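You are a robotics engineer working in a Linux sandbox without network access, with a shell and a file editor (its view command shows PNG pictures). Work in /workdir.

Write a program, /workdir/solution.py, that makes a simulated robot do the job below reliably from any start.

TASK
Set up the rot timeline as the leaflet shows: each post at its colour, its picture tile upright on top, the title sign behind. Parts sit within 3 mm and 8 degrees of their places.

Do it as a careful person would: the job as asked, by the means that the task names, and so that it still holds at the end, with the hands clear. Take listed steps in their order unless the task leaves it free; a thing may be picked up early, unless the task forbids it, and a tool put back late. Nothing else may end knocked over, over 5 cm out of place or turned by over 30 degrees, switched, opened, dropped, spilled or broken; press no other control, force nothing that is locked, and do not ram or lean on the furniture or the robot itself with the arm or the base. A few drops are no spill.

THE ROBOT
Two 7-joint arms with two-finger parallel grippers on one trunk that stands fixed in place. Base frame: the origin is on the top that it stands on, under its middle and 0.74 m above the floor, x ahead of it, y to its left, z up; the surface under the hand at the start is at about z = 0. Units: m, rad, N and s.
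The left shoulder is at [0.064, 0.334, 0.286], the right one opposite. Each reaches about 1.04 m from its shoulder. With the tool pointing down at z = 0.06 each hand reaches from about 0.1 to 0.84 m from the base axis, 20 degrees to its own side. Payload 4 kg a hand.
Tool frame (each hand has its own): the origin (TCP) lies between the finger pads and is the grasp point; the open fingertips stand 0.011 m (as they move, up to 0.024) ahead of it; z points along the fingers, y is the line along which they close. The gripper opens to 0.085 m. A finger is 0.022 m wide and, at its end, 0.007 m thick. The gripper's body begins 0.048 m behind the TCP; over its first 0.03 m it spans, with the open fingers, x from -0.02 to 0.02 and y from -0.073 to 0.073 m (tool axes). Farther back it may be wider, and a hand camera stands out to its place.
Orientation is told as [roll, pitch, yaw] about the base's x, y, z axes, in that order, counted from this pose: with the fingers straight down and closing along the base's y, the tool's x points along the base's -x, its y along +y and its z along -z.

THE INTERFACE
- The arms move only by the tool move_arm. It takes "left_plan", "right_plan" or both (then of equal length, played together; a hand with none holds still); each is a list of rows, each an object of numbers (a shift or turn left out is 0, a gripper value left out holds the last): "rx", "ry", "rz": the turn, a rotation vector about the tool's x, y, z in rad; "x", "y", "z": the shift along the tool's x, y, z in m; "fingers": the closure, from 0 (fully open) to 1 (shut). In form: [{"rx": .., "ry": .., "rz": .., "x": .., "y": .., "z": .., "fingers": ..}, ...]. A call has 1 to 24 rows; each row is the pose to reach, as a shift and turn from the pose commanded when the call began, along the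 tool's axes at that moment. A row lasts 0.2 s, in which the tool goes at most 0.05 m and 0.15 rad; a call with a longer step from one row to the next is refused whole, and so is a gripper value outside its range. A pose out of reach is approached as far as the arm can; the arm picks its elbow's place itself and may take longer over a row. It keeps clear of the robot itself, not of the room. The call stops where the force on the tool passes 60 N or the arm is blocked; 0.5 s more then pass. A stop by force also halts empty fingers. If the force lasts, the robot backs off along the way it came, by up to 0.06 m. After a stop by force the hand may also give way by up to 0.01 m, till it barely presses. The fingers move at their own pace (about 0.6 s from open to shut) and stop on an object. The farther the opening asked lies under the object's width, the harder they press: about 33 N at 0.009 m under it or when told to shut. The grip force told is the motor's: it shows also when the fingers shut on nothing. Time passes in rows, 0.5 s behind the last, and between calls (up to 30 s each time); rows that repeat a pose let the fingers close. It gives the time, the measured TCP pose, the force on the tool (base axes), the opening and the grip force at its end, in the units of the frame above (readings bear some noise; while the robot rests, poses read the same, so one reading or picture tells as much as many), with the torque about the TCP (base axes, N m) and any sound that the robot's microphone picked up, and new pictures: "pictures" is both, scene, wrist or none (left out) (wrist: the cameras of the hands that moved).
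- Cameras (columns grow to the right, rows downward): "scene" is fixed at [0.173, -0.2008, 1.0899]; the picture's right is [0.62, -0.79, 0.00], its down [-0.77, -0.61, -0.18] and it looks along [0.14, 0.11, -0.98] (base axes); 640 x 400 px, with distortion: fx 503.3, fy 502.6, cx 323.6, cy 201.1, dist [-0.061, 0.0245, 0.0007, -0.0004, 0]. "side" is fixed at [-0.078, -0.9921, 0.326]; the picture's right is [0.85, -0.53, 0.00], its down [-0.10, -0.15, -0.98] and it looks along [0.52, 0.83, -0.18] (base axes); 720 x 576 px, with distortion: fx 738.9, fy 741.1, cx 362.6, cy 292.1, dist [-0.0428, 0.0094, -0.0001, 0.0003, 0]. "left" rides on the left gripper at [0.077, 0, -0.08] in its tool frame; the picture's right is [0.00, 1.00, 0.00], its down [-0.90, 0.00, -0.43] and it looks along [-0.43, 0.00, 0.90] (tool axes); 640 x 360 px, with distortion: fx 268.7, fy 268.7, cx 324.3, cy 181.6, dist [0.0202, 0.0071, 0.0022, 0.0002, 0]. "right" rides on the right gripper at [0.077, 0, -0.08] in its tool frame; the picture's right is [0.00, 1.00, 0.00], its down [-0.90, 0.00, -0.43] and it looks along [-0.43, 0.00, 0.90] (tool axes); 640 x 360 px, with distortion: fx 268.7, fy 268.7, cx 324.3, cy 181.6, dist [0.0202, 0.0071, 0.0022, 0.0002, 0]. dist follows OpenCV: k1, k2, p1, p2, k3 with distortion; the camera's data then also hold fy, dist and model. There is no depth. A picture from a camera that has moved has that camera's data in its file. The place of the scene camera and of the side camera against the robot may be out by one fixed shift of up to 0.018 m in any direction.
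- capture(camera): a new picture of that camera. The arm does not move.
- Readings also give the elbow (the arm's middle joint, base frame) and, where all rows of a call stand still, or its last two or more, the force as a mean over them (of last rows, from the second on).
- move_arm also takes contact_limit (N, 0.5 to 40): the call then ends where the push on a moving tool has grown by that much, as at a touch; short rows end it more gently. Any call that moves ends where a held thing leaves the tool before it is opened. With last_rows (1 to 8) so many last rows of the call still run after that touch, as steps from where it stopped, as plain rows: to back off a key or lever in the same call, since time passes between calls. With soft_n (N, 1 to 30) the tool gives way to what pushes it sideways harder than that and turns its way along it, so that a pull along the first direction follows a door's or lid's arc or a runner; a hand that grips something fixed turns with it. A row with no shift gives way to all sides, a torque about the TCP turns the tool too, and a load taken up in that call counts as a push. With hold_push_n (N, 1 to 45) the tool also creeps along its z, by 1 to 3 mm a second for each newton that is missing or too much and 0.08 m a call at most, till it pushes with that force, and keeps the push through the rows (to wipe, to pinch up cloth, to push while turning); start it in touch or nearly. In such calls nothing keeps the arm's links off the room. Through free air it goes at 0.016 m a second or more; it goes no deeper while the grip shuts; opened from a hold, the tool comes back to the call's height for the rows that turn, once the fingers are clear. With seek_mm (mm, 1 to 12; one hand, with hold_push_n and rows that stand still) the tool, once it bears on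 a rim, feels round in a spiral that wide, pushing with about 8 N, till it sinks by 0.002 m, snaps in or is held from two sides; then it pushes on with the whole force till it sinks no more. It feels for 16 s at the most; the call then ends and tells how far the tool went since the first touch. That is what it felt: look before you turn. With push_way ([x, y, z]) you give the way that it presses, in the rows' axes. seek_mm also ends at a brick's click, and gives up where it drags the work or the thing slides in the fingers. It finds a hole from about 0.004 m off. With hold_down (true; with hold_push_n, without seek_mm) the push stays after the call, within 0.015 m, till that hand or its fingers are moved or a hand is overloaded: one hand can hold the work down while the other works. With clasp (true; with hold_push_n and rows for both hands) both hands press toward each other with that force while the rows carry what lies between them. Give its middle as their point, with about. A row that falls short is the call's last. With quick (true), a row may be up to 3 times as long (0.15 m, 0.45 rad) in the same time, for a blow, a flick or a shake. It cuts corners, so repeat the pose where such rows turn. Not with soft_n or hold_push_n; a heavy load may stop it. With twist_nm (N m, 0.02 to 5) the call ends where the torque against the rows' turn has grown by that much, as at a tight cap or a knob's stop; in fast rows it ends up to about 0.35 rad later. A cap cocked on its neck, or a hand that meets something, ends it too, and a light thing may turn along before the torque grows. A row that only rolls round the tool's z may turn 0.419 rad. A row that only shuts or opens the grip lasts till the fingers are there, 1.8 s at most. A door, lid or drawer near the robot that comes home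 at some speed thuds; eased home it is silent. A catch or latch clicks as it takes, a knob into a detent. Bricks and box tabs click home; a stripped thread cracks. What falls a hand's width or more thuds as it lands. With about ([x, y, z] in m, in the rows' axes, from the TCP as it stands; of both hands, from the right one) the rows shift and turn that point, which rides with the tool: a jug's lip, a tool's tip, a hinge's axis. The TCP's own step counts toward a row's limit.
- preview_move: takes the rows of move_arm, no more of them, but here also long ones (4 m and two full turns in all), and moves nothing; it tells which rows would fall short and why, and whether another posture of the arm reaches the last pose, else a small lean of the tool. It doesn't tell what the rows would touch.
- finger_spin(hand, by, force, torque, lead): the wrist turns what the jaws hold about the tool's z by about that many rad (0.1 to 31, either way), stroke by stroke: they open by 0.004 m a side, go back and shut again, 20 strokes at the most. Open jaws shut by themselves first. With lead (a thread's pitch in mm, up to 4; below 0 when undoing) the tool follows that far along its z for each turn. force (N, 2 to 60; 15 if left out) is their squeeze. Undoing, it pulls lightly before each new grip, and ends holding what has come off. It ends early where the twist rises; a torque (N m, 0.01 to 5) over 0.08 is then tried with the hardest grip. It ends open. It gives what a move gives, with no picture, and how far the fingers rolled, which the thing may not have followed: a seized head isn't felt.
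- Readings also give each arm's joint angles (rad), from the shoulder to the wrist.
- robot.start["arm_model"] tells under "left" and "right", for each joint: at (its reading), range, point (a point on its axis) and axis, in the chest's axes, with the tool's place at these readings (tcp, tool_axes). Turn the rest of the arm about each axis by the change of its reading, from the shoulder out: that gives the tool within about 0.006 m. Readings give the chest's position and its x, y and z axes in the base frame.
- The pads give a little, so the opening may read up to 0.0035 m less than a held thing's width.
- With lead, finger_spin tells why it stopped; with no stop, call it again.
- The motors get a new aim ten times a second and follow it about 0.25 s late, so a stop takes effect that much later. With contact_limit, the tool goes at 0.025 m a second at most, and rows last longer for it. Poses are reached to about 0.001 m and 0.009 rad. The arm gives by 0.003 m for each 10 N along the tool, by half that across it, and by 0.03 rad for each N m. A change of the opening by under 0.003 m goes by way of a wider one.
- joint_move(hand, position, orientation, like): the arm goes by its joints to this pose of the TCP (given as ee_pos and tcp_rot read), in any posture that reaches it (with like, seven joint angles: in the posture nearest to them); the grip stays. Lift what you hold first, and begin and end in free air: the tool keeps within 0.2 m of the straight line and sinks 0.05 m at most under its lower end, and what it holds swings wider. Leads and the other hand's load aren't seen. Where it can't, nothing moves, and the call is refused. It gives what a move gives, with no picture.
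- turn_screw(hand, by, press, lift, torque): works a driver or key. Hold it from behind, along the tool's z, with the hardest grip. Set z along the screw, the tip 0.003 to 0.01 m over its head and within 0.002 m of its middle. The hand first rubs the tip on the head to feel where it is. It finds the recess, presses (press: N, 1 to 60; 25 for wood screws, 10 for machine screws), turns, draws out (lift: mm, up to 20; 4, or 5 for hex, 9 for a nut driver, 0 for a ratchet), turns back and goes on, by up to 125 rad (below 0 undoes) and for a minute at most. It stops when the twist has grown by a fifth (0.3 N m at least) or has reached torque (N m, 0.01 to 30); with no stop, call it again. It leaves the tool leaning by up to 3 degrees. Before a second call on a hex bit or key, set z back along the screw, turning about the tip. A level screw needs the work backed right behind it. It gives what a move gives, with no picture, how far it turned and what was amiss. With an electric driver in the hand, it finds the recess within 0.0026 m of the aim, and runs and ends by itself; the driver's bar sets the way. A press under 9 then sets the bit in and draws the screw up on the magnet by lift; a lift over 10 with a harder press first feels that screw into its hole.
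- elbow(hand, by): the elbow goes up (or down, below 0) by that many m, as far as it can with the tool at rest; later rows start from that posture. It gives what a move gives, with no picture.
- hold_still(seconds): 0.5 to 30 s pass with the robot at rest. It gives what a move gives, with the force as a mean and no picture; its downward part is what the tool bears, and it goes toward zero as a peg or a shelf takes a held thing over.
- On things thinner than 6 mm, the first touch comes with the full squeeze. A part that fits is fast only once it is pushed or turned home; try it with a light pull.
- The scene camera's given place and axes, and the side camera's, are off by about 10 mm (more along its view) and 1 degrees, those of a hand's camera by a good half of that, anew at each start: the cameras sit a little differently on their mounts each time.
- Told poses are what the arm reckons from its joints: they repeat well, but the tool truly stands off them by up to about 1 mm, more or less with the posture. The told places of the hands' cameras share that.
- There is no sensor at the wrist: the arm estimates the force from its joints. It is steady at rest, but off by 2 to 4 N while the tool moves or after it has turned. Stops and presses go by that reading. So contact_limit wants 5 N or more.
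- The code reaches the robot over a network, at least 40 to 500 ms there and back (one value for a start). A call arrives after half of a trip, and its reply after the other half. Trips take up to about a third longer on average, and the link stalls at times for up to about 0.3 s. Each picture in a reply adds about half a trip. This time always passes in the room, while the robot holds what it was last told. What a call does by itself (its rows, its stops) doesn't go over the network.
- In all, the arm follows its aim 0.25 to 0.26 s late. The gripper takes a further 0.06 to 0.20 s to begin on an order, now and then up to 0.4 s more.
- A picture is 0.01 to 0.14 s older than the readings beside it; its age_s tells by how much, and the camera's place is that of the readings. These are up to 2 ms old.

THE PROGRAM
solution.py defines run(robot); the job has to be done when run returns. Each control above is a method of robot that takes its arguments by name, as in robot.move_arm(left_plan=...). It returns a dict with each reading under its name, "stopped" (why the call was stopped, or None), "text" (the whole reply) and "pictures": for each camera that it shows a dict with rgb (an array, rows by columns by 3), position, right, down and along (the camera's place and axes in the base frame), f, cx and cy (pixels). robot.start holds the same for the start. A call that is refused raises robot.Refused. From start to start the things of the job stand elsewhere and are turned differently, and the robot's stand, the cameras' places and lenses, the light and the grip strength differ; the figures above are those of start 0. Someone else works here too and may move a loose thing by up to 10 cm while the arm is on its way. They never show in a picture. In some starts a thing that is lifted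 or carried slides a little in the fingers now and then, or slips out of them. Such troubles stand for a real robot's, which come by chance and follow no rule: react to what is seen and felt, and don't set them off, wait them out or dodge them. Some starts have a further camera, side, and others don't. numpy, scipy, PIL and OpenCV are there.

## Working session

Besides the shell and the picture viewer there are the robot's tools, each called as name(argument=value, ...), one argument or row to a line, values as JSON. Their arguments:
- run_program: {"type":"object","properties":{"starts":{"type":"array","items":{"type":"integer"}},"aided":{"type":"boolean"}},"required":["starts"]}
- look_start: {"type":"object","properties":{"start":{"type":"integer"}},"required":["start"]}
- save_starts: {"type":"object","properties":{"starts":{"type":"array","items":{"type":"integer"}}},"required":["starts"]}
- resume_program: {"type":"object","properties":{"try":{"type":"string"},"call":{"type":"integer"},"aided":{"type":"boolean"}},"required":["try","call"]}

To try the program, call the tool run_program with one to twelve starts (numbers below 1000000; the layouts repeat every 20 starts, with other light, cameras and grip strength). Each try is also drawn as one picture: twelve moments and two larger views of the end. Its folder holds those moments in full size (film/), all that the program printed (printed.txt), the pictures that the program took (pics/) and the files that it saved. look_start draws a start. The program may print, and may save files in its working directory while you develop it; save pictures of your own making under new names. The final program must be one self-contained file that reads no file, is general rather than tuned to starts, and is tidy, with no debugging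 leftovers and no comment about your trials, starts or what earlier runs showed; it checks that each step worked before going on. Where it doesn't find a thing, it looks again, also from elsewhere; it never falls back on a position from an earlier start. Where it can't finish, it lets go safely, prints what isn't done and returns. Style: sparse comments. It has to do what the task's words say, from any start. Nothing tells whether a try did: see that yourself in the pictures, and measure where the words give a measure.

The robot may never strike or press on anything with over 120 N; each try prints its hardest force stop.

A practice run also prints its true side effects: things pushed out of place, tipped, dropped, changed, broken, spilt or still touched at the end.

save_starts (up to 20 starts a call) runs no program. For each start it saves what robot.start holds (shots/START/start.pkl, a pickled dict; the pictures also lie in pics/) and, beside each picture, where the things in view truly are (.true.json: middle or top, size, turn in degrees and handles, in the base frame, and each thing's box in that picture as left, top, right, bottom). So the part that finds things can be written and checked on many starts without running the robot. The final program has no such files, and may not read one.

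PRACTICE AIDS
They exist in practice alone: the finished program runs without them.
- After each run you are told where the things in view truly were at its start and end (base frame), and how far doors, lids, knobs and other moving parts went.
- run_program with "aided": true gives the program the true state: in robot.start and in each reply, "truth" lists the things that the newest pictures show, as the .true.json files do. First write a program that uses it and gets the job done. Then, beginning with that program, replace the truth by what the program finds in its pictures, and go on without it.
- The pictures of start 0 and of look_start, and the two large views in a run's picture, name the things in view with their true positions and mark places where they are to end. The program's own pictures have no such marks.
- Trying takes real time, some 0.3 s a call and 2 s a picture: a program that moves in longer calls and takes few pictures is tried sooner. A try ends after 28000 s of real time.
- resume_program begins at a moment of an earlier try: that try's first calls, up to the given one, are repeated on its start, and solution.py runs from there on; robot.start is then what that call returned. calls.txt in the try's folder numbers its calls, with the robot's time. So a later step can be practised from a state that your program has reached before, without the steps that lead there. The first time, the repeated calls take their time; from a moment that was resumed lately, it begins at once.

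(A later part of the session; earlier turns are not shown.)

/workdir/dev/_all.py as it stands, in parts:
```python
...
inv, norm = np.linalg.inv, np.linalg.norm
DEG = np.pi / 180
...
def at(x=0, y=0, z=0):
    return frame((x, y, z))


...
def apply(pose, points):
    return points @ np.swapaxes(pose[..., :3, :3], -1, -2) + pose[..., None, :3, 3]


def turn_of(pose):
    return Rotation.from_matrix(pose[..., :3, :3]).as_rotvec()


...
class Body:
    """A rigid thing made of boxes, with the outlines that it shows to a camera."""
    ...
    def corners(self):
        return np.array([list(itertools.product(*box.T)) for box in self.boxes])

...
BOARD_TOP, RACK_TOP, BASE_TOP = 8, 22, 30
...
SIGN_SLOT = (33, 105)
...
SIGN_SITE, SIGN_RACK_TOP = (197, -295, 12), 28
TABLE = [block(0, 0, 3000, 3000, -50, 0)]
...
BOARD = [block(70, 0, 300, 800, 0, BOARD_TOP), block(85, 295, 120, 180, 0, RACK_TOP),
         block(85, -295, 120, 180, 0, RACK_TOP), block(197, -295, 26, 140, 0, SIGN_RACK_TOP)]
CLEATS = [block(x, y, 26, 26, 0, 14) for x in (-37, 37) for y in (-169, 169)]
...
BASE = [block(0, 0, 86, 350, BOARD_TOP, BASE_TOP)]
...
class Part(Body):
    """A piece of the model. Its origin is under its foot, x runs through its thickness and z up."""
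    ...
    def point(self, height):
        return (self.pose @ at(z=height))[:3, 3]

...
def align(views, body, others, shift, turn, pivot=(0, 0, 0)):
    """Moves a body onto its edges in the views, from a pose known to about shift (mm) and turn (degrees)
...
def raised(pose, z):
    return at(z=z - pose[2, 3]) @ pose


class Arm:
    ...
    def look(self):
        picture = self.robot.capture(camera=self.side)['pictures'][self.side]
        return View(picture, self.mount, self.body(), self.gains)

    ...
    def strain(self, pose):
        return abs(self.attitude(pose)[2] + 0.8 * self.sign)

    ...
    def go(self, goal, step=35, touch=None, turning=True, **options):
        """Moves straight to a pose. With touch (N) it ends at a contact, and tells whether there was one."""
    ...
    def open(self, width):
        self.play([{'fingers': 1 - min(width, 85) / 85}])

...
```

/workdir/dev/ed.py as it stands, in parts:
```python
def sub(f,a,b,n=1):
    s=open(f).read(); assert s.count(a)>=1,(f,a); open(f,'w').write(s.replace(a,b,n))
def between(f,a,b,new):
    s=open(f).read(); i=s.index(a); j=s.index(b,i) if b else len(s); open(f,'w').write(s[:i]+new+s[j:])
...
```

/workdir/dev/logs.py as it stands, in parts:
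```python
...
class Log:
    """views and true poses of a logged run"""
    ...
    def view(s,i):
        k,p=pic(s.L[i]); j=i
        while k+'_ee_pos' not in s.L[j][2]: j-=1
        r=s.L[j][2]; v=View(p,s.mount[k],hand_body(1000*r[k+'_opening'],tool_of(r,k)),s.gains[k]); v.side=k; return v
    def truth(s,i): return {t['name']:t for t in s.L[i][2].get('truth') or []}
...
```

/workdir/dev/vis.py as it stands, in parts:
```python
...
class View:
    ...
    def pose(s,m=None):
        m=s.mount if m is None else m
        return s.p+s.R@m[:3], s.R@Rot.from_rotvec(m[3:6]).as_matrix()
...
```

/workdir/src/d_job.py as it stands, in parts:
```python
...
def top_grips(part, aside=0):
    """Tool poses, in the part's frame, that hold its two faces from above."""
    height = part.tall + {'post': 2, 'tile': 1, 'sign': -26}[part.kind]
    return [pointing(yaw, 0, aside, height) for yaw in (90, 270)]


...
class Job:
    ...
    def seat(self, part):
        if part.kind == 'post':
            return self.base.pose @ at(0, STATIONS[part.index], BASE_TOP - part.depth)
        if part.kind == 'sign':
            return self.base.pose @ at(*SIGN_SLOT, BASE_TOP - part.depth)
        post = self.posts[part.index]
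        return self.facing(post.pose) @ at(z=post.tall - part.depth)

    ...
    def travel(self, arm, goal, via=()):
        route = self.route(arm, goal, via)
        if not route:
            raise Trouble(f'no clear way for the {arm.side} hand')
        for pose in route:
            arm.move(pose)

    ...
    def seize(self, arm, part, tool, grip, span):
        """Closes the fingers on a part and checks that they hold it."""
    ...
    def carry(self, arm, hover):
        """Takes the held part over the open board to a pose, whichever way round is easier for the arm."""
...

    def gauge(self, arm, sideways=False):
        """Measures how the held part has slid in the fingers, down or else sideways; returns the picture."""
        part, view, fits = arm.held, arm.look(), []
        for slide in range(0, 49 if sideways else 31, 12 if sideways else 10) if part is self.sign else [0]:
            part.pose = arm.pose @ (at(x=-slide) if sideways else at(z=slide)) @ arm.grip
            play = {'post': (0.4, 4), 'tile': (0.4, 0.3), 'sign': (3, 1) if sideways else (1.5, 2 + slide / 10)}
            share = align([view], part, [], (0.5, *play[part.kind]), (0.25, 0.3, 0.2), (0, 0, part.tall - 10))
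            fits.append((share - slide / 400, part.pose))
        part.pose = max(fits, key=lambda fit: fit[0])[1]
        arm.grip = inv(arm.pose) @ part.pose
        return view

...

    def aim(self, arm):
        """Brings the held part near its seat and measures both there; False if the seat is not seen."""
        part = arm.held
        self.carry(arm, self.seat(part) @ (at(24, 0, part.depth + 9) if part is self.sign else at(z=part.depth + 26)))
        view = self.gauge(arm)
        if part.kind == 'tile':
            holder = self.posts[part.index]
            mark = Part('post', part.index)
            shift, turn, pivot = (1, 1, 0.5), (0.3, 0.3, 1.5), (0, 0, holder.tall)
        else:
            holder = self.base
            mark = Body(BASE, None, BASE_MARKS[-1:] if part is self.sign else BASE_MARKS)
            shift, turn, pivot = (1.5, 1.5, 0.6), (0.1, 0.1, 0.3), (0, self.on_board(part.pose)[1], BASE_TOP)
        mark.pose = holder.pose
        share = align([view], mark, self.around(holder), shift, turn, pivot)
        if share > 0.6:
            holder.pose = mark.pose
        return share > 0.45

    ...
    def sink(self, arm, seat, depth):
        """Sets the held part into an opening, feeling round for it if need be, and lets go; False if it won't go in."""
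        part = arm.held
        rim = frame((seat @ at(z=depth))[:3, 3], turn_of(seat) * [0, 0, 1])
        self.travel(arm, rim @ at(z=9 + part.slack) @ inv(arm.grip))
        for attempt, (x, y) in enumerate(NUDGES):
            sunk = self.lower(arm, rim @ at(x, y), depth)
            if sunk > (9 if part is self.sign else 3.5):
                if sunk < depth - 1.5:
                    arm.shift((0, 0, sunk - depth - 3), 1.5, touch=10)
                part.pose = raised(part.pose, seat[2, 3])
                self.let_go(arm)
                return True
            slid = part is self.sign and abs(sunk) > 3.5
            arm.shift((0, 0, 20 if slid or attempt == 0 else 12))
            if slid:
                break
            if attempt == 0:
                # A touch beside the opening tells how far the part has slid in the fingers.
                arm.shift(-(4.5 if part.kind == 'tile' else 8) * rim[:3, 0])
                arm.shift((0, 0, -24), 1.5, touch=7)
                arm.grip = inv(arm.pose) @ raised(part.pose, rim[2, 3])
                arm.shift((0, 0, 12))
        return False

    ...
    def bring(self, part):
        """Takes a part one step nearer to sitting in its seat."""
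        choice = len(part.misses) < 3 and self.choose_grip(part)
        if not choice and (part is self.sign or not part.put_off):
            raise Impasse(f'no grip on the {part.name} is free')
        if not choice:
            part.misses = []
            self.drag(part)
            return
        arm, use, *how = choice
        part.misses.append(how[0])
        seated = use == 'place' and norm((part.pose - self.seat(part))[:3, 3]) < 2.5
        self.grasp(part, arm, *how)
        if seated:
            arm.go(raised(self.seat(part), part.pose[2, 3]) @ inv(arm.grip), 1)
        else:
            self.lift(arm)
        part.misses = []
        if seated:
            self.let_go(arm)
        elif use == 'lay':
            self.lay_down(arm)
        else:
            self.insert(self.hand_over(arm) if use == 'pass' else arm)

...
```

View /workdir/pics/a.png

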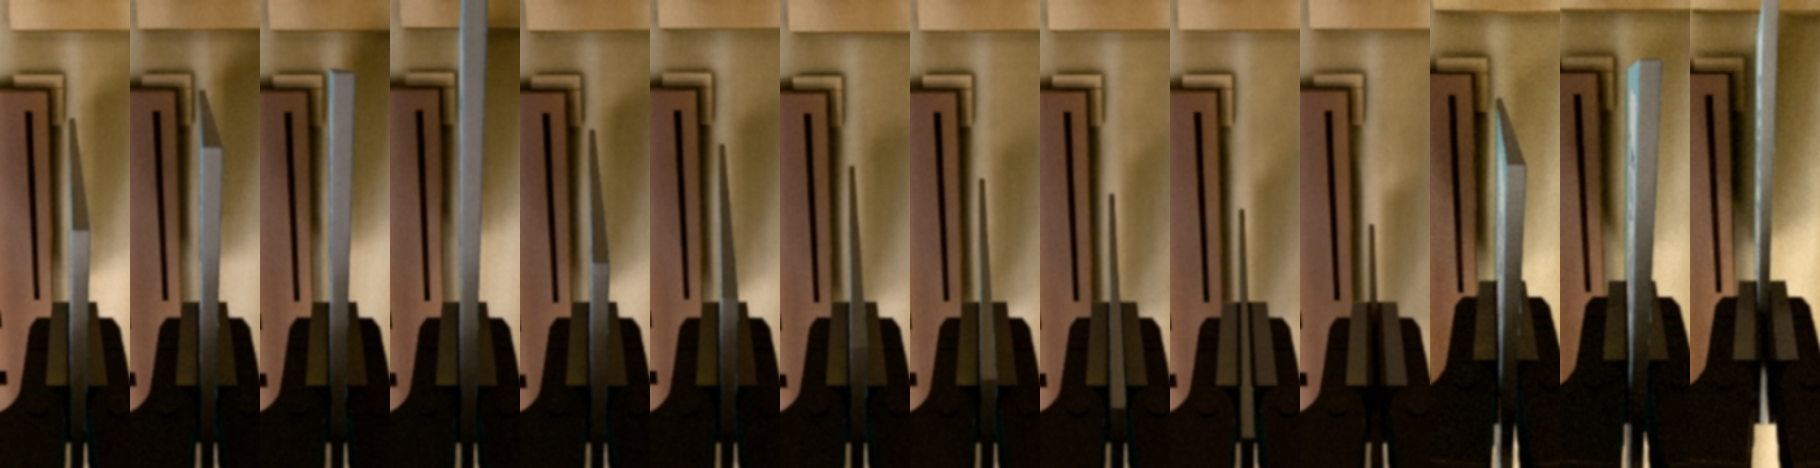

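```bash
cd /workdir; awk 'NR>=298 && NR<=332' runs/027_start17/debug.txt | cut -c1-150 | sed 's/ q \[[^]]*\]//'; grep -n "align title sign" runs/027_start17/debug.txt | tail -40 | head -14 | cut -c1-170
```

```text
[205 329]       go r [347.7  72.9 165.2] err [-0.6 -0.8 -0.2] [-0.  2.  0.]  w 2.9
[206 330]       go r [324.2  76.  165.2] err [0.3 0.1 0.4] [ 1. -0. -4.]  w 2.9
[207 330]       go r [324.2  76.  162.2] err [ 0.   0.5 -0.8] [-1. -0.  5.]  w 2.9
[208 331]       go r [324.2  76.  158.2] err [ 0.1 -0.4  0. ] [ 1. -0. -4.]  w 2.9
[209 335]       go r [324.2  76.  136.2] err [-0.2  0.1  3.3] [ 1.  2. -4.] touch w 2.9
[209 335] sunk 14.7
[210 336]       open r 6.2 -> 5.0
[212 339]       open r 15 -> 15.1
[213 340]       go r [323.9  75.7 204.4] err [-0.2  0.   0.1] [ 2. -1. -1.]  w 15.1
[213 340] == sight title sign 
[214 341]       go r [323.7  75.7 241. ] err [-0.1  0.2  0.2] [-2.  2.  1.]  w 15.1
[215 342]       go r [384.    5.7 241. ] err [ 0.2 -0.6 -0.2] [-0. -2. -1.]  w 15.1
[217 344]       go r [264.    5.9 241. ] err [0.1 0.5 0.5] [-2.  0. -0.]  w 15.1
[218 344]    align title sign q 0.54 [ 0.67 -0.95  2.06] [ 4.1  -1.06  1.04] true d=[-0.51  1.    4.66] yaw -90.0 tilt 7
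[218 344]    rate [0.45]
[218 344] sight -> True
[218 344] sits False [-0.84 -5.31  1.89]
[218 344] == bring title sign 
[218 344] grip right place [322.83  37.01 126.72] [ 0.02  0.07 -1.  ] (3, 19)
[219 346]       open r 19 -> 19.1
[220 347]       go r [321.8  32.3 241. ] err [0.1 0.3 0.3] [ 5. -2.  5.]  w 19.1
[221 348]       go r [321.8  32.3 191.5] err [ 0.  -0.  -0.1] [-6.  0. -6.]  w 19.1
[222 352]       go r [322.8  36.8 129.7] err [ 0.   0.1 -0.4] [-2. -1.  2.]  w 19.1
[223 353]       go r [322.8  37.  126.7] err [-0.2 -0.3  0.4] [ 6. -2.  1.]  w 19.1
[224 354]       open r 0 -> 3.2
[225 356]       go r [324.4  45.1 127.5] err [0.5 0.1 4.1] [ 8. -0.  8.]  w 2.9
[226 358]       open r 6.2 -> 6.5
[228 361]       open r 15 -> 15.1
[229 363]       go r [324.8  44.3 196.6] err [-1.   0.7 -5.3] [-9. -0. -2.]  w 15.1
[229 363] == sight title sign 
[230 364]       go r [323.8  45.  245. ] err [0.1 0.1 0.7] [1. 0. 0.]  w 15.1
[231 365]       go r [384.8   5.4 245. ] err [ 0.6 -0.6  0.2] [ 0.  5. -1.]  w 15.1
[233 367]       go r [264.8   5.7 245. ] err [-0.9  0.5 -1. ] [-2. -5. -3.]  w 15.1
[234 367]    align title sign q 0.71 [0.23 2.84 1.2 ] [ 5.12 -0.25 -0.01] true d=[-0.87  1.03 -0.54] yaw -90.0 tilt 7
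[234 367]    rate [0.61]
202:[143 233]    align title sign q 0.93 [ 0.13 11.5  -0.28] [0.34 0.05 0.12] true d=[-1.49  0.55 -0.02] yaw -90.0 tilt 0
203:[143 233]    align title sign q 0.43 [-0.25 -0.09 -0.  ] [-0.   -0.12  0.1 ] true d=[-1.24 24.48 -0.47] yaw -90.0 tilt 0
204:[143 233]    align title sign q 0.38 [-0.25 -0.95  0.  ] [-0.01 -0.11  0.06] true d=[-1.2  37.35 -0.56] yaw -90.0 tilt 0
205:[143 233]    align title sign q 0.34 [-0.03 -0.64  0.  ] [-0.01 -0.04  0.02] true d=[-1.33 49.04 -0.65] yaw -90.0 tilt 0
207:[145 234]    align title sign q 0.93 [ 0.45 -0.45 -0.48] [0.1  0.18 0.09] true d=[-0.84  0.61  0.65] yaw -90.0 tilt 0
208:[145 234]    align title sign q 0.94 [ 0.52 -1.15  7.22] [0.33 0.21 0.05] true d=[-0.89  1.14  2.95] yaw -90.0 tilt 0
209:[145 234]    align title sign q 0.81 [ 0.6  -1.74  1.9 ] [-0.01  0.21  0.01] true d=[-0.96  2.14 18.27] yaw -90.0 tilt 0
210:[145 234]    align title sign q 0.77 [ 0.61 -2.27  3.73] [-0.09  0.2  -0.04] true d=[-0.99  2.82 26.44] yaw -90.0 tilt 0
224:[158 250]    align title sign q 0.94 [ 0.4   0.06 -0.06] [-0.19 -0.03 -0.13] true d=[-1.71  0.63  0.58] yaw -90.0 tilt 0
263:[186 297]    align title sign q 0.91 [-0.05 -0.33  0.85] [-0.58 -0.98  0.08] true d=[-0.21  0.8  -0.33] yaw -90.0 tilt 1
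287:[202 326]    align title sign q 0.44 [ 0.41  1.16 -0.04] [-0.01 -0.23  0.1 ] true d=[ -1.03 -26.57   0.54] yaw -90.0 tilt 0
288:[202 326]    align title sign q 0.78 [  0.45 -13.73   0.51] [-0.2   0.   -0.05] true d=[-0.64  0.52  0.1 ] yaw -90.0 tilt 0
289:[202 326]    align title sign q 0.76 [ 0.49 -2.14  0.06] [-0.07  0.02 -0.06] true d=[-0.66  0.8   0.53] yaw -90.0 tilt 0
290:[202 326]    align title sign q 0.74 [ 0.52  9.42 -0.19] [ 0.1   0.03 -0.06] true d=[-0.67  1.07  0.76] yaw -90.0 tilt 0
```

```bash
cd /workdir/dev; cat > t22.py <<'E'
from logs import *
import sys
def sights(run):
    G=Log(run); lines=G.txt.split('\n')
    for k,l in enumerate(lines):
        if '== sight title sign' in l:
            i0=int(l[1:].split()[0])
            for m in lines[k+1:]:
                if 'align title sign' in m:
                    i1=int(m[1:].split()[0]); caps=[i for i in G.caps() if i0<i<=i1][-2:]
                    if len(caps)==2 and 'title sign' in G.truth(caps[1]): yield G,caps
                    break
                if 'sight ->' in m: break
for run in ['027_start17','027_start202','026_start11','027_start4','027_start10']:
    for G,caps in sights(run):
        t=G.truth(caps[1])['title sign']; c=np.array(t['centre'])*1000; base=G.base['left']
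        if t['tilt']>20: continue
        views=[G.view(i) for i in caps]; s=Part('sign')
        p0=min((base@at(*SIGN_SITE),base@at(*SIGN_SLOT,16)),key=lambda p:norm(p[:2,3]-c[:2]))
        others=[Body(TABLE+BOARD+CLEATS,base),Body(BASE,base)]
        out=[]
        for sh,tu in (((1.5,1.5,1),(1,2.5,1)),((1.5,1.5,3),(3,2.5,1)),((1.5,2,2),(2.5,2.5,1))):
            s.pose=p0; q=align(views,s,others,sh,tu,(0,0,5))
            out.append(f'{q:.2f} {(c-s.point(67.5)).round(1)} {(turn_of(inv(p0)@s.pose)/DEG).round(1)[0]}')
        print(run,caps[1],t['tilt'],' | '.join(out))
E
python3 t22.py
```

```text
027_start17 52 0 0.94 [0.1 0.7 0.3] -0.2 | 0.94 [0.1 0.7 0.2] -0.2 | 0.94 [0.1 0.7 0.2] -0.2
027_start17 83 3 0.97 [-1.3 -0.1 -0.4] -0.1 | 0.77 [-1.1 -0.2  2.7] -0.1 | 0.97 [-1.3 -0.1 -0.4] -0.2
027_start17 99 0 0.91 [-1.4  0.5  0. ] -0.2 | 0.91 [-1.4  0.5  0. ] -0.2 | 0.91 [-1.3  0.5  0. ] -0.2
027_start17 124 2 0.97 [0.3 1.  0.7] -0.4 | 0.97 [0.3 1.1 0.7] -0.4 | 0.97 [0.3 1.1 0.7] -0.4
027_start17 158 0 0.91 [-1.6  0.6  0.5] -0.1 | 0.94 [-1.6  0.6  0.6] -0.2 | 0.90 [-1.6  0.6  0.5] -0.1
027_start17 186 1 0.91 [-0.2  0.8 -0.3] -0.6 | 0.91 [-0.2  0.7 -0.4] -0.7 | 0.90 [-0.2  0.8 -0.4] -0.7
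027_start17 218 7 0.52 [-0.4  1.1  4.6] 4.1 | 0.82 [-1.2  1.   0.1] 6.6 | 0.83 [-1.2  1.   0.1] 6.6
027_start17 234 7 0.51 [1.8 3.  4.5] 3.5 | 0.55 [0.5 1.4 2.7] 5.1 | 0.81 [-0.5  0.3 -0.6] 6.3
027_start202 52 0 0.89 [ 0.1  0.6 -0.1] -0.2 | 0.89 [ 0.1  0.6 -0.2] -0.3 | 0.89 [ 0.1  0.6 -0.2] -0.3
027_start202 83 0 0.92 [-0.6  1.2  0.4] 0.0 | 0.92 [-0.6  1.2  0.4] 0.0 | 0.92 [-0.6  1.2  0.4] 0.0
027_start202 108 1 0.90 [0.4 0.7 0.3] -0.3 | 0.90 [0.4 0.7 0.3] -0.4 | 0.90 [0.4 0.7 0.3] -0.4
027_start202 143 1 0.94 [-0.6  0.4  0.2] -0.3 | 0.93 [-0.6  0.4  0.2] -0.3 | 0.94 [-0.6  0.4  0.2] -0.3
027_start202 189 2 0.92 [ 0.   0.5 -0. ] -0.3 | 0.92 [ 0.   0.5 -0.1] -0.4 | 0.92 [ 0.   0.5 -0.1] -0.4
027_start202 220 1 0.94 [-0.1  0.  -0.4] -0.5 | 0.94 [-0.1  0.  -0.5] -0.5 | 0.95 [-0.1 -0.  -0.5] -0.5
027_start202 236 1 0.92 [-0.3  1.   0.4] -0.0 | 0.92 [-0.3  1.   0.4] -0.0 | 0.92 [-0.3  1.   0.4] -0.0
027_start202 262 0 0.90 [-0.4  0.6  0.4] -0.3 | 0.90 [-0.4  0.6  0.4] -0.4 | 0.90 [-0.4  0.6  0.4] -0.4
027_start202 293 1 0.95 [-0.3  0.3  0.1] -0.1 | 0.95 [-0.3  0.3  0.1] -0.1 | 0.95 [-0.3  0.3  0.1] -0.1
026_start11 52 0 0.88 [ 0.9 -0.   0. ] 0.2 | 0.86 [ 0.9 -0.  -0.2] 0.2 | 0.87 [ 0.9 -0.  -0.1] 0.2
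026_start11 88 1 0.87 [ 0.2  0.  -0.4] 0.2 | 0.87 [ 0.2  0.  -0.5] 0.2 | 0.87 [ 0.2  0.  -0.4] 0.2
026_start11 111 4 0.94 [ 0.9 -0.5 -0.8] 0.2 | 0.95 [ 0.9 -0.5 -0.8] 0.2 | 0.95 [ 0.9 -0.5 -0.8] 0.2
026_start11 157 2 0.94 [ 0.7 -0.5 -0.1] 0.1 | 0.93 [ 0.7 -0.5 -0.2] 0.1 | 0.94 [ 0.7 -0.6 -0.2] 0.2
026_start11 173 0 0.88 [ 1.1  0.6 -0.1] -0.0 | 0.89 [ 1.1  0.6 -0.1] -0.0 | 0.89 [ 1.1  0.6 -0.1] 0.0
026_start11 199 1 0.76 [0.7 0.  0.8] 0.1 | 0.76 [0.7 0.  0.8] 0.1 | 0.75 [0.7 0.  0.8] 0.1
026_start11 230 1 0.93 [ 0.8  0.6 -0.2] 0.1 | 0.91 [ 0.8  0.6 -0.2] 0.1 | 0.92 [ 0.8  0.6 -0.2] 0.1
026_start11 253 2 0.93 [ 0.6 -0.2 -0.1] 0.3 | 0.92 [ 0.6 -0.2 -0.2] 0.3 | 0.92 [ 0.6 -0.2 -0.2] 0.3
026_start11 292 0 0.97 [ 0.9 -0.2  0.2] 0.2 | 0.90 [ 0.8 -0.2 -0.1] -0.1 | 0.97 [ 0.9 -0.3  0.2] 0.2
026_start11 315 1 0.85 [0.4 0.3 0.4] 0.1 | 0.88 [0.4 0.3 0.3] 0.1 | 0.88 [0.4 0.3 0.3] 0.1
026_start11 346 1 0.90 [ 0.9  0.3 -0.1] 0.1 | 0.90 [ 0.9  0.3 -0.2] 0.1 | 0.90 [ 0.9  0.3 -0.2] 0.1
026_start11 369 2 0.79 [0.4 0.1 0.7] 0.2 | 0.79 [0.4 0.1 0.6] 0.2 | 0.79 [0.4 0.1 0.7] 0.2
026_start11 414 3 0.94 [ 0.6 -0.2 -0.9] 0.2 | 0.94 [ 0.6 -0.2 -0.9] 0.2 | 0.93 [ 0.6 -0.2 -0.9] 0.2
026_start11 430 2 0.93 [ 1.   0.2 -0.1] 0.1 | 0.93 [ 1.   0.2 -0.1] 0.1 | 0.93 [ 1.   0.1 -0.1] 0.1
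026_start11 446 1 0.94 [ 0.1  0.2 -0.2] 0.1 | 0.94 [ 0.1  0.2 -0.2] 0.1 | 0.94 [ 0.1  0.2 -0.2] 0.1
026_start11 469 0 0.91 [ 1.  -0.1  0. ] 0.1 | 0.91 [ 1.  -0.1 -0. ] 0.1 | 0.90 [ 1.  -0.1 -0. ] 0.1
026_start11 514 2 0.95 [ 0.5 -0.1 -0.1] 0.2 | 0.94 [ 0.5 -0.1 -0.1] 0.2 | 0.95 [ 0.5 -0.1 -0.1] 0.2
026_start11 537 0 0.89 [0.2 0.1 0. ] 0.2 | 0.84 [ 0.2  0.1 -0.1] 0.2 | 0.87 [ 0.2  0.1 -0.1] 0.2
026_start11 579 2 0.94 [0.8 0.3 0.3] 0.1 | 0.94 [0.8 0.3 0.3] 0.1 | 0.94 [0.8 0.3 0.3] 0.1
026_start11 595 1 0.90 [0.3 0.1 0.1] 0.3 | 0.91 [0.3 0.  0. ] 0.3 | 0.90 [0.3 0.  0. ] 0.3
026_start11 618 1 0.94 [ 0.8 -0.6  0.2] 0.3 | 0.94 [ 0.8 -0.6  0.1] 0.2 | 0.94 [ 0.8 -0.6  0.1] 0.3
026_start11 646 0 0.92 [ 0.5  0.1 -0. ] 0.1 | 0.91 [ 0.4  0.1 -0.1] 0.1 | 0.91 [ 0.4  0.1 -0.1] 0.1
027_start4 52 0 0.94 [-0.1  0.5 -0. ] -0.3 | 0.93 [-0.1  0.5 -0.1] -0.3 | 0.93 [-0.1  0.5 -0.1] -0.3
027_start4 83 1 0.96 [-0.8  0.1  0. ] -0.2 | 0.96 [-0.8  0.1 -0. ] -0.2 | 0.95 [-0.8  0.1  0. ] -0.2
027_start4 109 1 0.82 [-0.4  0.4  0.1] -0.3 | 0.82 [-0.4  0.4  0.1] -0.3 | 0.83 [-0.4  0.4  0. ] -0.3
027_start4 143 0 0.95 [-0.7  0.1 -0.1] -0.3 | 0.95 [-0.7  0.1 -0.2] -0.3 | 0.95 [-0.7  0.1 -0.2] -0.3
027_start4 172 2 0.91 [-0.3  0.  -0.3] -0.4 | 0.92 [-0.3 -0.  -0.4] -0.4 | 0.92 [-0.3 -0.  -0.4] -0.4
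027_start4 203 1 0.97 [-0.2  0.8 -0.3] -0.2 | 0.97 [-0.2  0.8 -0.4] -0.3 | 0.64 [0.9 1.  2.2] -0.0
027_start4 228 0 0.93 [-0.5  0.8 -0.3] -0.3 | 0.92 [-0.5  0.8 -0.4] -0.3 | 0.92 [-0.5  0.8 -0.4] -0.3
027_start4 255 0 0.85 [-0.6  0.  -0.1] -0.2 | 0.84 [-0.6  0.  -0.2] -0.2 | 0.85 [-0.6  0.  -0.2] -0.2
027_start4 281 1 0.88 [0.4 0.1 0.1] -0.4 | 0.90 [0.4 0.1 0. ] -0.4 | 0.89 [0.4 0.1 0. ] -0.4
027_start4 333 1 0.96 [-0.5  0.3 -0. ] -0.3 | 0.97 [-0.5  0.3 -0.1] -0.4 | 0.96 [-0.5  0.3 -0. ] -0.4
027_start4 359 1 0.94 [-0.7  0.7 -0.2] -0.2 | 0.95 [-0.7  0.6 -0.3] -0.3 | 0.95 [-0.7  0.7 -0.3] -0.3
027_start4 403 1 0.96 [-0.8  0.3  0.2] -0.3 | 0.96 [-0.8  0.3  0.2] -0.3 | 0.96 [-0.8  0.3  0.2] -0.3
027_start4 429 0 0.94 [-0.4 -0.2  0.1] -0.2 | 0.94 [-0.4 -0.2  0. ] -0.2 | 0.93 [-0.4 -0.2  0. ] -0.2
027_start4 478 1 0.96 [-1.   0.8 -0.3] -0.2 | 0.95 [-1.1  0.8 -0.4] -0.3 | 0.94 [-1.   0.8 -0.4] -0.3
027_start4 503 0 0.95 [-0.5  0.9 -0.3] -0.3 | 0.95 [-0.5  0.9 -0.4] -0.4 | 0.95 [-0.5  0.9 -0.4] -0.3
027_start4 537 0 0.92 [-0.4  0.  -0.6] -0.5 | 0.92 [-0.4 -0.  -0.7] -0.5 | 0.91 [-0.4  0.  -0.7] -0.5
027_start10 52 0 0.84 [0.5 0.2 1. ] -0.1 | 0.80 [0.4 0.2 1.1] -0.0 | 0.80 [0.4 0.2 1.1] 0.0
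027_start10 83 0 0.95 [-0.1  0.6  0.2] -0.3 | 0.96 [-0.1  0.6  0.2] -0.3 | 0.96 [-0.1  0.6  0.2] -0.3
027_start10 116 3 0.86 [0.4 0.3 0.4] -0.0 | 0.86 [0.4 0.3 0.4] -0.0 | 0.86 [0.4 0.3 0.4] -0.0
027_start10 157 1 0.97 [-0.4  0.  -0.2] -0.4 | 0.97 [-0.4  0.  -0.2] -0.5 | 0.97 [-0.4  0.  -0.2] -0.5
027_start10 173 1 0.93 [-0.3  0.4 -0.2] -0.3 | 0.94 [-0.3  0.4 -0.2] -0.3 | 0.93 [-0.3  0.4 -0.2] -0.3
027_start10 201 0 0.85 [ 0.6 -0.2  0.3] -0.2 | 0.89 [ 0.6 -0.2  0.2] -0.3 | 0.87 [ 0.6 -0.2  0.3] -0.2
027_start10 232 1 0.96 [-0.5 -0.4 -0.3] -0.5 | 0.93 [-0.5 -0.4 -0.3] -0.6 | 0.95 [-0.5 -0.4 -0.3] -0.5
027_start10 258 2 0.84 [0.4 0.2 0.6] 0.1 | 0.83 [0.4 0.2 0.7] 0.1 | 0.84 [0.4 0.2 0.7] 0.1
027_start10 296 2 0.90 [0.2 0.7 0.1] -0.2 | 0.90 [0.2 0.7 0.1] -0.3 | 0.90 [0.2 0.7 0.1] -0.3
027_start10 312 1 0.95 [-0.4  0.6 -0.3] -0.4 | 0.95 [-0.4  0.6 -0.4] -0.4 | 0.95 [-0.4  0.6 -0.4] -0.4
027_start10 338 2 0.89 [0.7 0.2 0.6] -0.1 | 0.89 [0.7 0.2 0.6] -0.1 | 0.89 [0.7 0.2 0.6] -0.1
027_start10 387 0 0.93 [-0.5  0.3 -0.3] -0.4 | 0.93 [-0.5  0.4 -0.4] -0.4 | 0.93 [-0.5  0.3 -0.4] -0.4
027_start10 413 0 0.88 [ 0.6 -0.  -0. ] -0.3 | 0.90 [ 0.7 -0.  -0.2] -0.4 | 0.89 [ 0.7 -0.  -0.2] -0.4
027_start10 459 1 0.95 [0.4 0.8 0.1] -0.4 | 0.95 [0.4 0.8 0.1] -0.4 | 0.94 [0.4 0.8 0.1] -0.3
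027_start10 485 0 0.77 [0.7 0.1 0.7] 0.1 | 0.78 [0.7 0.1 0.7] 0.1 | 0.78 [0.7 0.1 0.7] 0.1
027_start10 531 1 0.92 [0.1 0.5 0.4] -0.2 | 0.91 [0.1 0.5 0.4] -0.2 | 0.92 [0.1 0.5 0.4] -0.2
027_start10 564 2 0.88 [-0.   0.2  0.3] -0.1 | 0.88 [-0.   0.2  0.3] -0.2 | 0.88 [-0.   0.2  0.3] -0.2
027_start10 592 0 0.94 [-0.2  0.5  0.1] -0.3 | 0.94 [-0.2  0.5  0.1] -0.3 | 0.94 [-0.2  0.5  0.1] -0.3
```

```bash
cd /workdir/dev; cp -r ../src /tmp/src_027; python3 - <<'E'
from ed import *
between(D,"    def gauge(self, arm, sideways=False):","    def aim(self, arm):",'''    def gauge(self, arm, slides=(0,), play=1.5):
        """Measures the held part in the fingers, where it may have slid sideways by so much; returns the picture."""
        part, view, fits = arm.held, arm.look(), []
        shift = {'post': (0.5, 0.4, 4), 'tile': (0.5, 0.4, 0.3), 'sign': (0.5, play, 1)}[part.kind]
        for slide in slides:
            part.pose = arm.pose @ at(x=slide) @ arm.grip
            share = align([view], part, [], shift, (0.25, 0.3, 0.2), (0, 0, part.tall - 10))
            fits.append((share - abs(slide) / 300, part.pose))
        part.pose = max(fits, key=lambda fit: fit[0])[1]
        arm.grip = inv(arm.pose) @ part.pose
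        return view

    def stand_sign(self, arm, anew=False):
        """Touches the board with the sign's foot. If the sign has slid, takes it anew there, by its middle."""
        sign, aside = self.sign, 0
        self.carry(arm, raised(self.seat(sign) @ at(45), max(sign.pose[2, 3], BASE_TOP + 8)))
        for _ in range(5):
            arm.shift((0, 0, -20 - sign.pose[2, 3]), 1.5, touch=5)
            arm.grip = inv(arm.pose) @ raised(sign.pose, BOARD_TOP)
            grip = min(top_grips(sign), key=lambda grip: arm.strain(sign.pose @ grip))
            tool = raised(arm.pose @ at(x=aside), BOARD_TOP + grip[2, 3])
            anew = anew or arm.pose[2, 3] > tool[2, 3] + 3
            if anew:
                arm.open(arm.span + 3.2)
                arm.go(tool, 3, touch=10)
                self.seize(arm, sign, tool, inv(grip), arm.span)
            arm.shift((0, 0, 31))
            if anew:
                self.gauge(arm, range(-48, 25, 12), 3)
                aside = np.clip(arm.grip[0, 3], -30, 30)
            if abs(aside) < 5:
                return

''')
sub(D,'''        self.travel(arm, rim @ at(z=9 + part.slack) @ inv(arm.grip))
        for attempt''','''        beside, above = arm.pose, rim @ at(z=9 + part.slack) @ inv(arm.grip)
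        if part is self.sign and arm.go(above, 3, touch=7):
            arm.go(beside)
            return False
        self.travel(arm, above)
        for attempt''')
sub(D,'''        seated = use == 'place' and norm((part.pose - self.seat(part))[:3, 3]) < 2.5
''','''        foot = part.corners()[-1, ::2]
        seated = use == 'place' and norm(apply(part.pose - self.seat(part), foot), axis=1).max() < 3
''')
E
cd ..; dev/build.sh dev dev/exp_slide.py; grep -n "self.travel(arm, above)" -B6 -A3 src/d_job.py
```

```text
1513 solution.py
589-        part = arm.held
590-        rim = frame((seat @ at(z=depth))[:3, 3], turn_of(seat) * [0, 0, 1])
591-        beside, above = arm.pose, rim @ at(z=9 + part.slack) @ inv(arm.grip)
592-        if part is self.sign and arm.go(above, 3, touch=7):
593-            arm.go(beside)
594-            return False
595:        self.travel(arm, above)
596-        for attempt, (x, y) in enumerate(NUDGES):
597-            sunk = self.lower(arm, rim @ at(x, y), depth)
598-            if sunk > (9 if part is self.sign else 3.5):
```

run_program(
  starts=[17,202,11,1],
  aided=true,
)

```text
start 17: the program ran to its end; ended at 1012 s after 645 calls; force stops 0; side effects: none; picture: runs/028_start17/film.png
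truly, at the start (base frame, m): green post middle [0.335, 0.235, 0.035], turned -90.0 degrees; apple core tile middle [0.415, -0.355, 0.034], turned -90.0 degrees; yellow post middle [0.335, 0.175, 0.042], turned -90.0 degrees; carton tile middle [0.335, -0.295, 0.034], turned -90.0 degrees; orange post middle [0.335, 0.295, 0.049], turned -90.0 degrees; shirt tile middle [0.415, -0.415, 0.034], turned -90.0 degrees; red post middle [0.415, 0.175, 0.056], turned -90.0 degrees; tin can tile middle [0.335, -0.355, 0.034], turned -90.0 degrees; purple post middle [0.415, 0.295, 0.063], turned -90.0 degrees; bottle tile middle [0.415, -0.295, 0.034], turned -90.0 degrees; blue post middle [0.415, 0.235, 0.07], turned -90.0 degrees; cracked cup tile middle [0.335, -0.415, 0.034], turned -90.0 degrees; title sign middle [0.487, -0.355, 0.08], turned -90.0 degrees; timeline base middle [0.29, -0.06, 0.019], turned -90.0 degrees; timeline board middle [0.36, -0.06, 0.014], turned -90.0 degrees; timeline leaflet middle [0.625, -0.06, 0.133], turned -90.0 degrees
truly, at the end (base frame, m): green post middle [0.335, 0.235, 0.035], turned -90.0 degrees; apple core tile middle [0.415, -0.355, 0.034], turned -90.0 degrees; yellow post middle [0.335, 0.175, 0.042], turned -90.0 degrees; carton tile middle [0.335, -0.295, 0.034], turned -90.0 degrees; orange post middle [0.335, 0.295, 0.049], turned -90.0 degrees; shirt tile middle [0.415, -0.415, 0.034], turned -90.0 degrees; red post middle [0.415, 0.175, 0.056], turned -90.0 degrees; tin can tile middle [0.335, -0.355, 0.034], turned -90.0 degrees; purple post middle [0.415, 0.295, 0.063], turned -90.0 degrees; bottle tile middle [0.415, -0.295, 0.034], turned -90.0 degrees; blue post middle [0.415, 0.235, 0.07], turned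 -90.0 degrees; cracked cup tile middle [0.335, -0.415, 0.034], turned -90.0 degrees; title sign middle [0.322, 0.045, 0.084], turned -90.0 degrees; orange t-shirt middle [0.304, 0.507, 0.03], its own corners (two of the hem, then the upper outer ends) [[0.336, 0.518, 0.009], [0.31, 0.525, 0.001], [0.246, 0.593, 0.001], [0.331, 0.407, 0.002]], the middle of its top edge [0.26, 0.49, 0.002], 22% lying open; red napkin middle [0.334, -0.6, 0.012], its own corners [[0.365, -0.627, 0.001], [0.321, -0.674, 0.021], [0.282, -0.636, 0.012], [0.409, -0.52, 0.001]], 33% lying open
0 True [-0.2  0.6 68. ] 0
1 True [-0.6  0.8 67.7] 0
2 True [-1.3  0.1 67.6] 1
3 True [-1.1  1.3 67.7] 0
4 True [-0.4 -0.2 67.5] 0
5 True [-2.6  0.8 67.5] 1
6 True [-0.9  0.6 67.7] 0
7 True [-0.6  0.5 67.6] 0
cpu 28 calls 645 time 1012.4

start 202: the program ran to its end; ended at 832 s after 478 calls; force stops 0; side effects: none; picture: runs/028_start202/film.png
truly, at the start (base frame, m): green post middle [0.335, 0.385, 0.035], turned -90.0 degrees; apple core tile middle [0.415, -0.205, 0.034], turned -90.0 degrees; yellow post middle [0.335, 0.325, 0.042], turned -90.0 degrees; carton tile middle [0.335, -0.145, 0.034], turned -90.0 degrees; orange post middle [0.335, 0.445, 0.049], turned -90.0 degrees; shirt tile middle [0.415, -0.265, 0.034], turned -90.0 degrees; red post middle [0.415, 0.325, 0.056], turned -90.0 degrees; tin can tile middle [0.335, -0.205, 0.034], turned -90.0 degrees; purple post middle [0.415, 0.445, 0.063], turned -90.0 degrees; bottle tile middle [0.415, -0.145, 0.034], turned -90.0 degrees; blue post middle [0.415, 0.385, 0.07], turned -90.0 degrees; cracked cup tile middle [0.335, -0.265, 0.034], turned -90.0 degrees; title sign middle [0.487, -0.205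, 0.08], turned -90.0 degrees; timeline leaflet middle [0.625, 0.09, 0.133], turned -90.0 degrees; timeline board middle [0.36, 0.09, 0.014], turned -90.0 degrees; timeline base middle [0.29, 0.09, 0.019], turned -90.0 degrees
truly, at the end (base frame, m): green post middle [0.335, 0.385, 0.035], turned -90.0 degrees; apple core tile middle [0.415, -0.205, 0.034], turned -90.0 degrees; yellow post middle [0.335, 0.325, 0.042], turned -90.0 degrees; carton tile middle [0.335, -0.145, 0.034], turned -90.0 degrees; orange post middle [0.335, 0.445, 0.049], turned -90.0 degrees; shirt tile middle [0.415, -0.265, 0.034], turned -90.0 degrees; red post middle [0.415, 0.325, 0.056], turned -90.0 degrees; tin can tile middle [0.335, -0.205, 0.034], turned -90.0 degrees; purple post middle [0.415, 0.445, 0.063], turned -90.0 degrees; bottle tile middle [0.412, -0.145, 0.034], turned -90.0 degrees; blue post middle [0.415, 0.385, 0.07], turned -90.0 degrees; cracked cup tile middle [0.335, -0.265, 0.034], turned -90.0 degrees; title sign middle [0.492, -0.172, 0.034], turned -79.0 degrees; orange t-shirt middle [0.304, 0.657, 0.03], its own corners (two of the hem, then the upper outer ends) [[0.336, 0.668, 0.009], [0.31, 0.675, 0.001], [0.245, 0.743, 0.001], [0.331, 0.557, 0.002]], the middle of its top edge [0.26, 0.64, 0.002], 22% lying open; red napkin middle [0.334, -0.45, 0.012], its own corners [[0.366, -0.476, 0.001], [0.322, -0.524, 0.021], [0.282, -0.486, 0.012], [0.41, -0.369, 0.001]], 33% lying open
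0 True [-1.9 -0.3 67.9] 1
1 True [-1.9  0.4 67.6] 1
the title sign slipped out
the title sign is not to be found
2 False [ 170.1 -366.6   17.6] 81
cpu 87 calls 478 time 831.9

start 11: the program ran to its end; ended at 1000 s after 592 calls; force stops 0; side effects: none; picture: runs/028_start11/film.png
truly, at the start (base frame, m): green post middle [0.285, 0.185, 0.035], turned -90.0 degrees; apple core tile middle [0.365, -0.405, 0.034], turned -90.0 degrees; yellow post middle [0.285, 0.125, 0.042], turned -90.0 degrees; carton tile middle [0.285, -0.345, 0.034], turned -90.0 degrees; orange post middle [0.285, 0.245, 0.049], turned -90.0 degrees; shirt tile middle [0.365, -0.465, 0.034], turned -90.0 degrees; red post middle [0.365, 0.125, 0.056], turned -90.0 degrees; tin can tile middle [0.285, -0.405, 0.034], turned -90.0 degrees; purple post middle [0.365, 0.245, 0.063], turned -90.0 degrees; bottle tile middle [0.365, -0.345, 0.034], turned -90.0 degrees; blue post middle [0.365, 0.185, 0.07], turned -90.0 degrees; cracked cup tile middle [0.285, -0.465, 0.034], turned -90.0 degrees; title sign middle [0.437, -0.405, 0.08], turned -90.0 degrees; timeline leaflet middle [0.575, -0.1, 0.133], turned -89.0 degrees; red napkin middle [0.284, -0.65, 0.012], its own corners [[0.315, -0.677, 0.001], [0.271, -0.724, 0.021], [0.232, -0.686, 0.012], [0.359, -0.57, 0.001]], 33% lying open; timeline board middle [0.31, -0.11, 0.014], turned -90.0 degrees
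truly, at the end (base frame, m): green post middle [0.285, 0.185, 0.035], turned -90.0 degrees; apple core tile middle [0.365, -0.405, 0.034], turned -90.0 degrees; yellow post middle [0.285, 0.125, 0.042], turned -90.0 degrees; carton tile middle [0.285, -0.345, 0.034], turned -90.0 degrees; orange post middle [0.285, 0.245, 0.049], turned -90.0 degrees; shirt tile middle [0.365, -0.465, 0.034], turned -90.0 degrees; red post middle [0.365, 0.125, 0.056], turned -90.0 degrees; tin can tile middle [0.285, -0.405, 0.034], turned -90.0 degrees; purple post middle [0.365, 0.245, 0.063], turned -90.0 degrees; bottle tile middle [0.365, -0.345, 0.034], turned -90.0 degrees; blue post middle [0.365, 0.185, 0.07], turned -90.0 degrees; cracked cup tile middle [0.285, -0.465, 0.034], turned -90.0 degrees; title sign middle [0.27, -0.004, 0.084], turned -90.0 degrees; orange t-shirt middle [0.254, 0.457, 0.03], its own corners (two of the hem, then the upper outer ends) [[0.286, 0.468, 0.009], [0.26, 0.475, 0.001], [0.196, 0.543, 0.001], [0.281, 0.357, 0.002]], the middle of its top edge [0.21, 0.44, 0.002], 22% lying open; red napkin middle [0.284, -0.65, 0.012], its own corners [[0.315, -0.677, 0.001], [0.271, -0.724, 0.021], [0.232, -0.686, 0.012], [0.359, -0.57, 0.001]], 33% lying open
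0 True [-1.2 -0.1 67.9] 1
1 True [-0.4 -0.  67.9] 1
2 True [-0.3 -0.5 67.8] 1
3 True [ 0.5 -0.2 67.7] 0
4 True [-0.3 -0.1 67.8] 1
5 True [-1.2 -0.2 67.9] 1
6 True [ 0.7  0.8 67.8] 0
7 True [-1.2  0.8 67.7] 1
cpu 25 calls 592 time 1000.0

start 1: the program ran to its end; ended at 965 s after 615 calls; force stops 0; side effects: none; picture: runs/028_start1/film.png
truly, at the start (base frame, m): green post middle [0.285, 0.285, 0.035], turned -90.0 degrees; apple core tile middle [0.365, -0.305, 0.034], turned -90.0 degrees; yellow post middle [0.285, 0.225, 0.042], turned -90.0 degrees; carton tile middle [0.285, -0.245, 0.034], turned -90.0 degrees; orange post middle [0.285, 0.345, 0.049], turned -90.0 degrees; shirt tile middle [0.365, -0.365, 0.034], turned -90.0 degrees; red post middle [0.365, 0.225, 0.056], turned -90.0 degrees; tin can tile middle [0.285, -0.305, 0.034], turned -90.0 degrees; purple post middle [0.365, 0.345, 0.063], turned -90.0 degrees; bottle tile middle [0.365, -0.245, 0.034], turned -90.0 degrees; blue post middle [0.365, 0.285, 0.07], turned -90.0 degrees; cracked cup tile middle [0.285, -0.365, 0.034], turned -90.0 degrees; title sign middle [0.437, -0.305, 0.08], turned -90.0 degrees; timeline leaflet middle [0.582, 0.001, 0.133], turned -90.0 degrees; timeline board middle [0.31, -0.01, 0.014], turned -90.0 degrees; timeline base middle [0.24, -0.01, 0.019], turned -90.0 degrees
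truly, at the end (base frame, m): green post middle [0.285, 0.285, 0.035], turned -90.0 degrees; apple core tile middle [0.365, -0.305, 0.034], turned -90.0 degrees; yellow post middle [0.285, 0.225, 0.042], turned -90.0 degrees; carton tile middle [0.285, -0.245, 0.034], turned -90.0 degrees; orange post middle [0.285, 0.345, 0.049], turned -90.0 degrees; shirt tile middle [0.365, -0.365, 0.034], turned -90.0 degrees; red post middle [0.365, 0.225, 0.056], turned -90.0 degrees; tin can tile middle [0.285, -0.305, 0.034], turned -90.0 degrees; purple post middle [0.365, 0.345, 0.063], turned -90.0 degrees; bottle tile middle [0.365, -0.245, 0.034], turned -90.0 degrees; blue post middle [0.365, 0.285, 0.07], turned -90.0 degrees; cracked cup tile middle [0.285, -0.365, 0.034], turned -90.0 degrees; title sign middle [0.272, 0.095, 0.084], turned -90.0 degrees; orange t-shirt middle [0.254, 0.557, 0.03], its own corners (two of the hem, then the upper outer ends) [[0.286, 0.568, 0.009], [0.26, 0.575, 0.001], [0.196, 0.643, 0.001], [0.281, 0.457, 0.002]], the middle of its top edge [0.21, 0.54, 0.002], 22% lying open; red napkin middle [0.284, -0.55, 0.012], its own corners [[0.316, -0.576, 0.001], [0.272, -0.624, 0.021], [0.232, -0.586, 0.012], [0.36, -0.469, 0.001]], 33% lying open
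0 True [ 0.2  0.8 68. ] 0
1 True [-0.1 -0.3 68. ] 0
2 True [ 0.1 -0.2 68. ] 0
3 True [-0.9 -0.1 68. ] 1
4 True [-1.7 -0.2 67.9] 1
5 True [-1.8  0.6 67.9] 1
6 True [ 2.2 -0.3 67.9] 1
7 True [ 0.  -0.1 67.9] 0
cpu 24 calls 615 time 964.9
```

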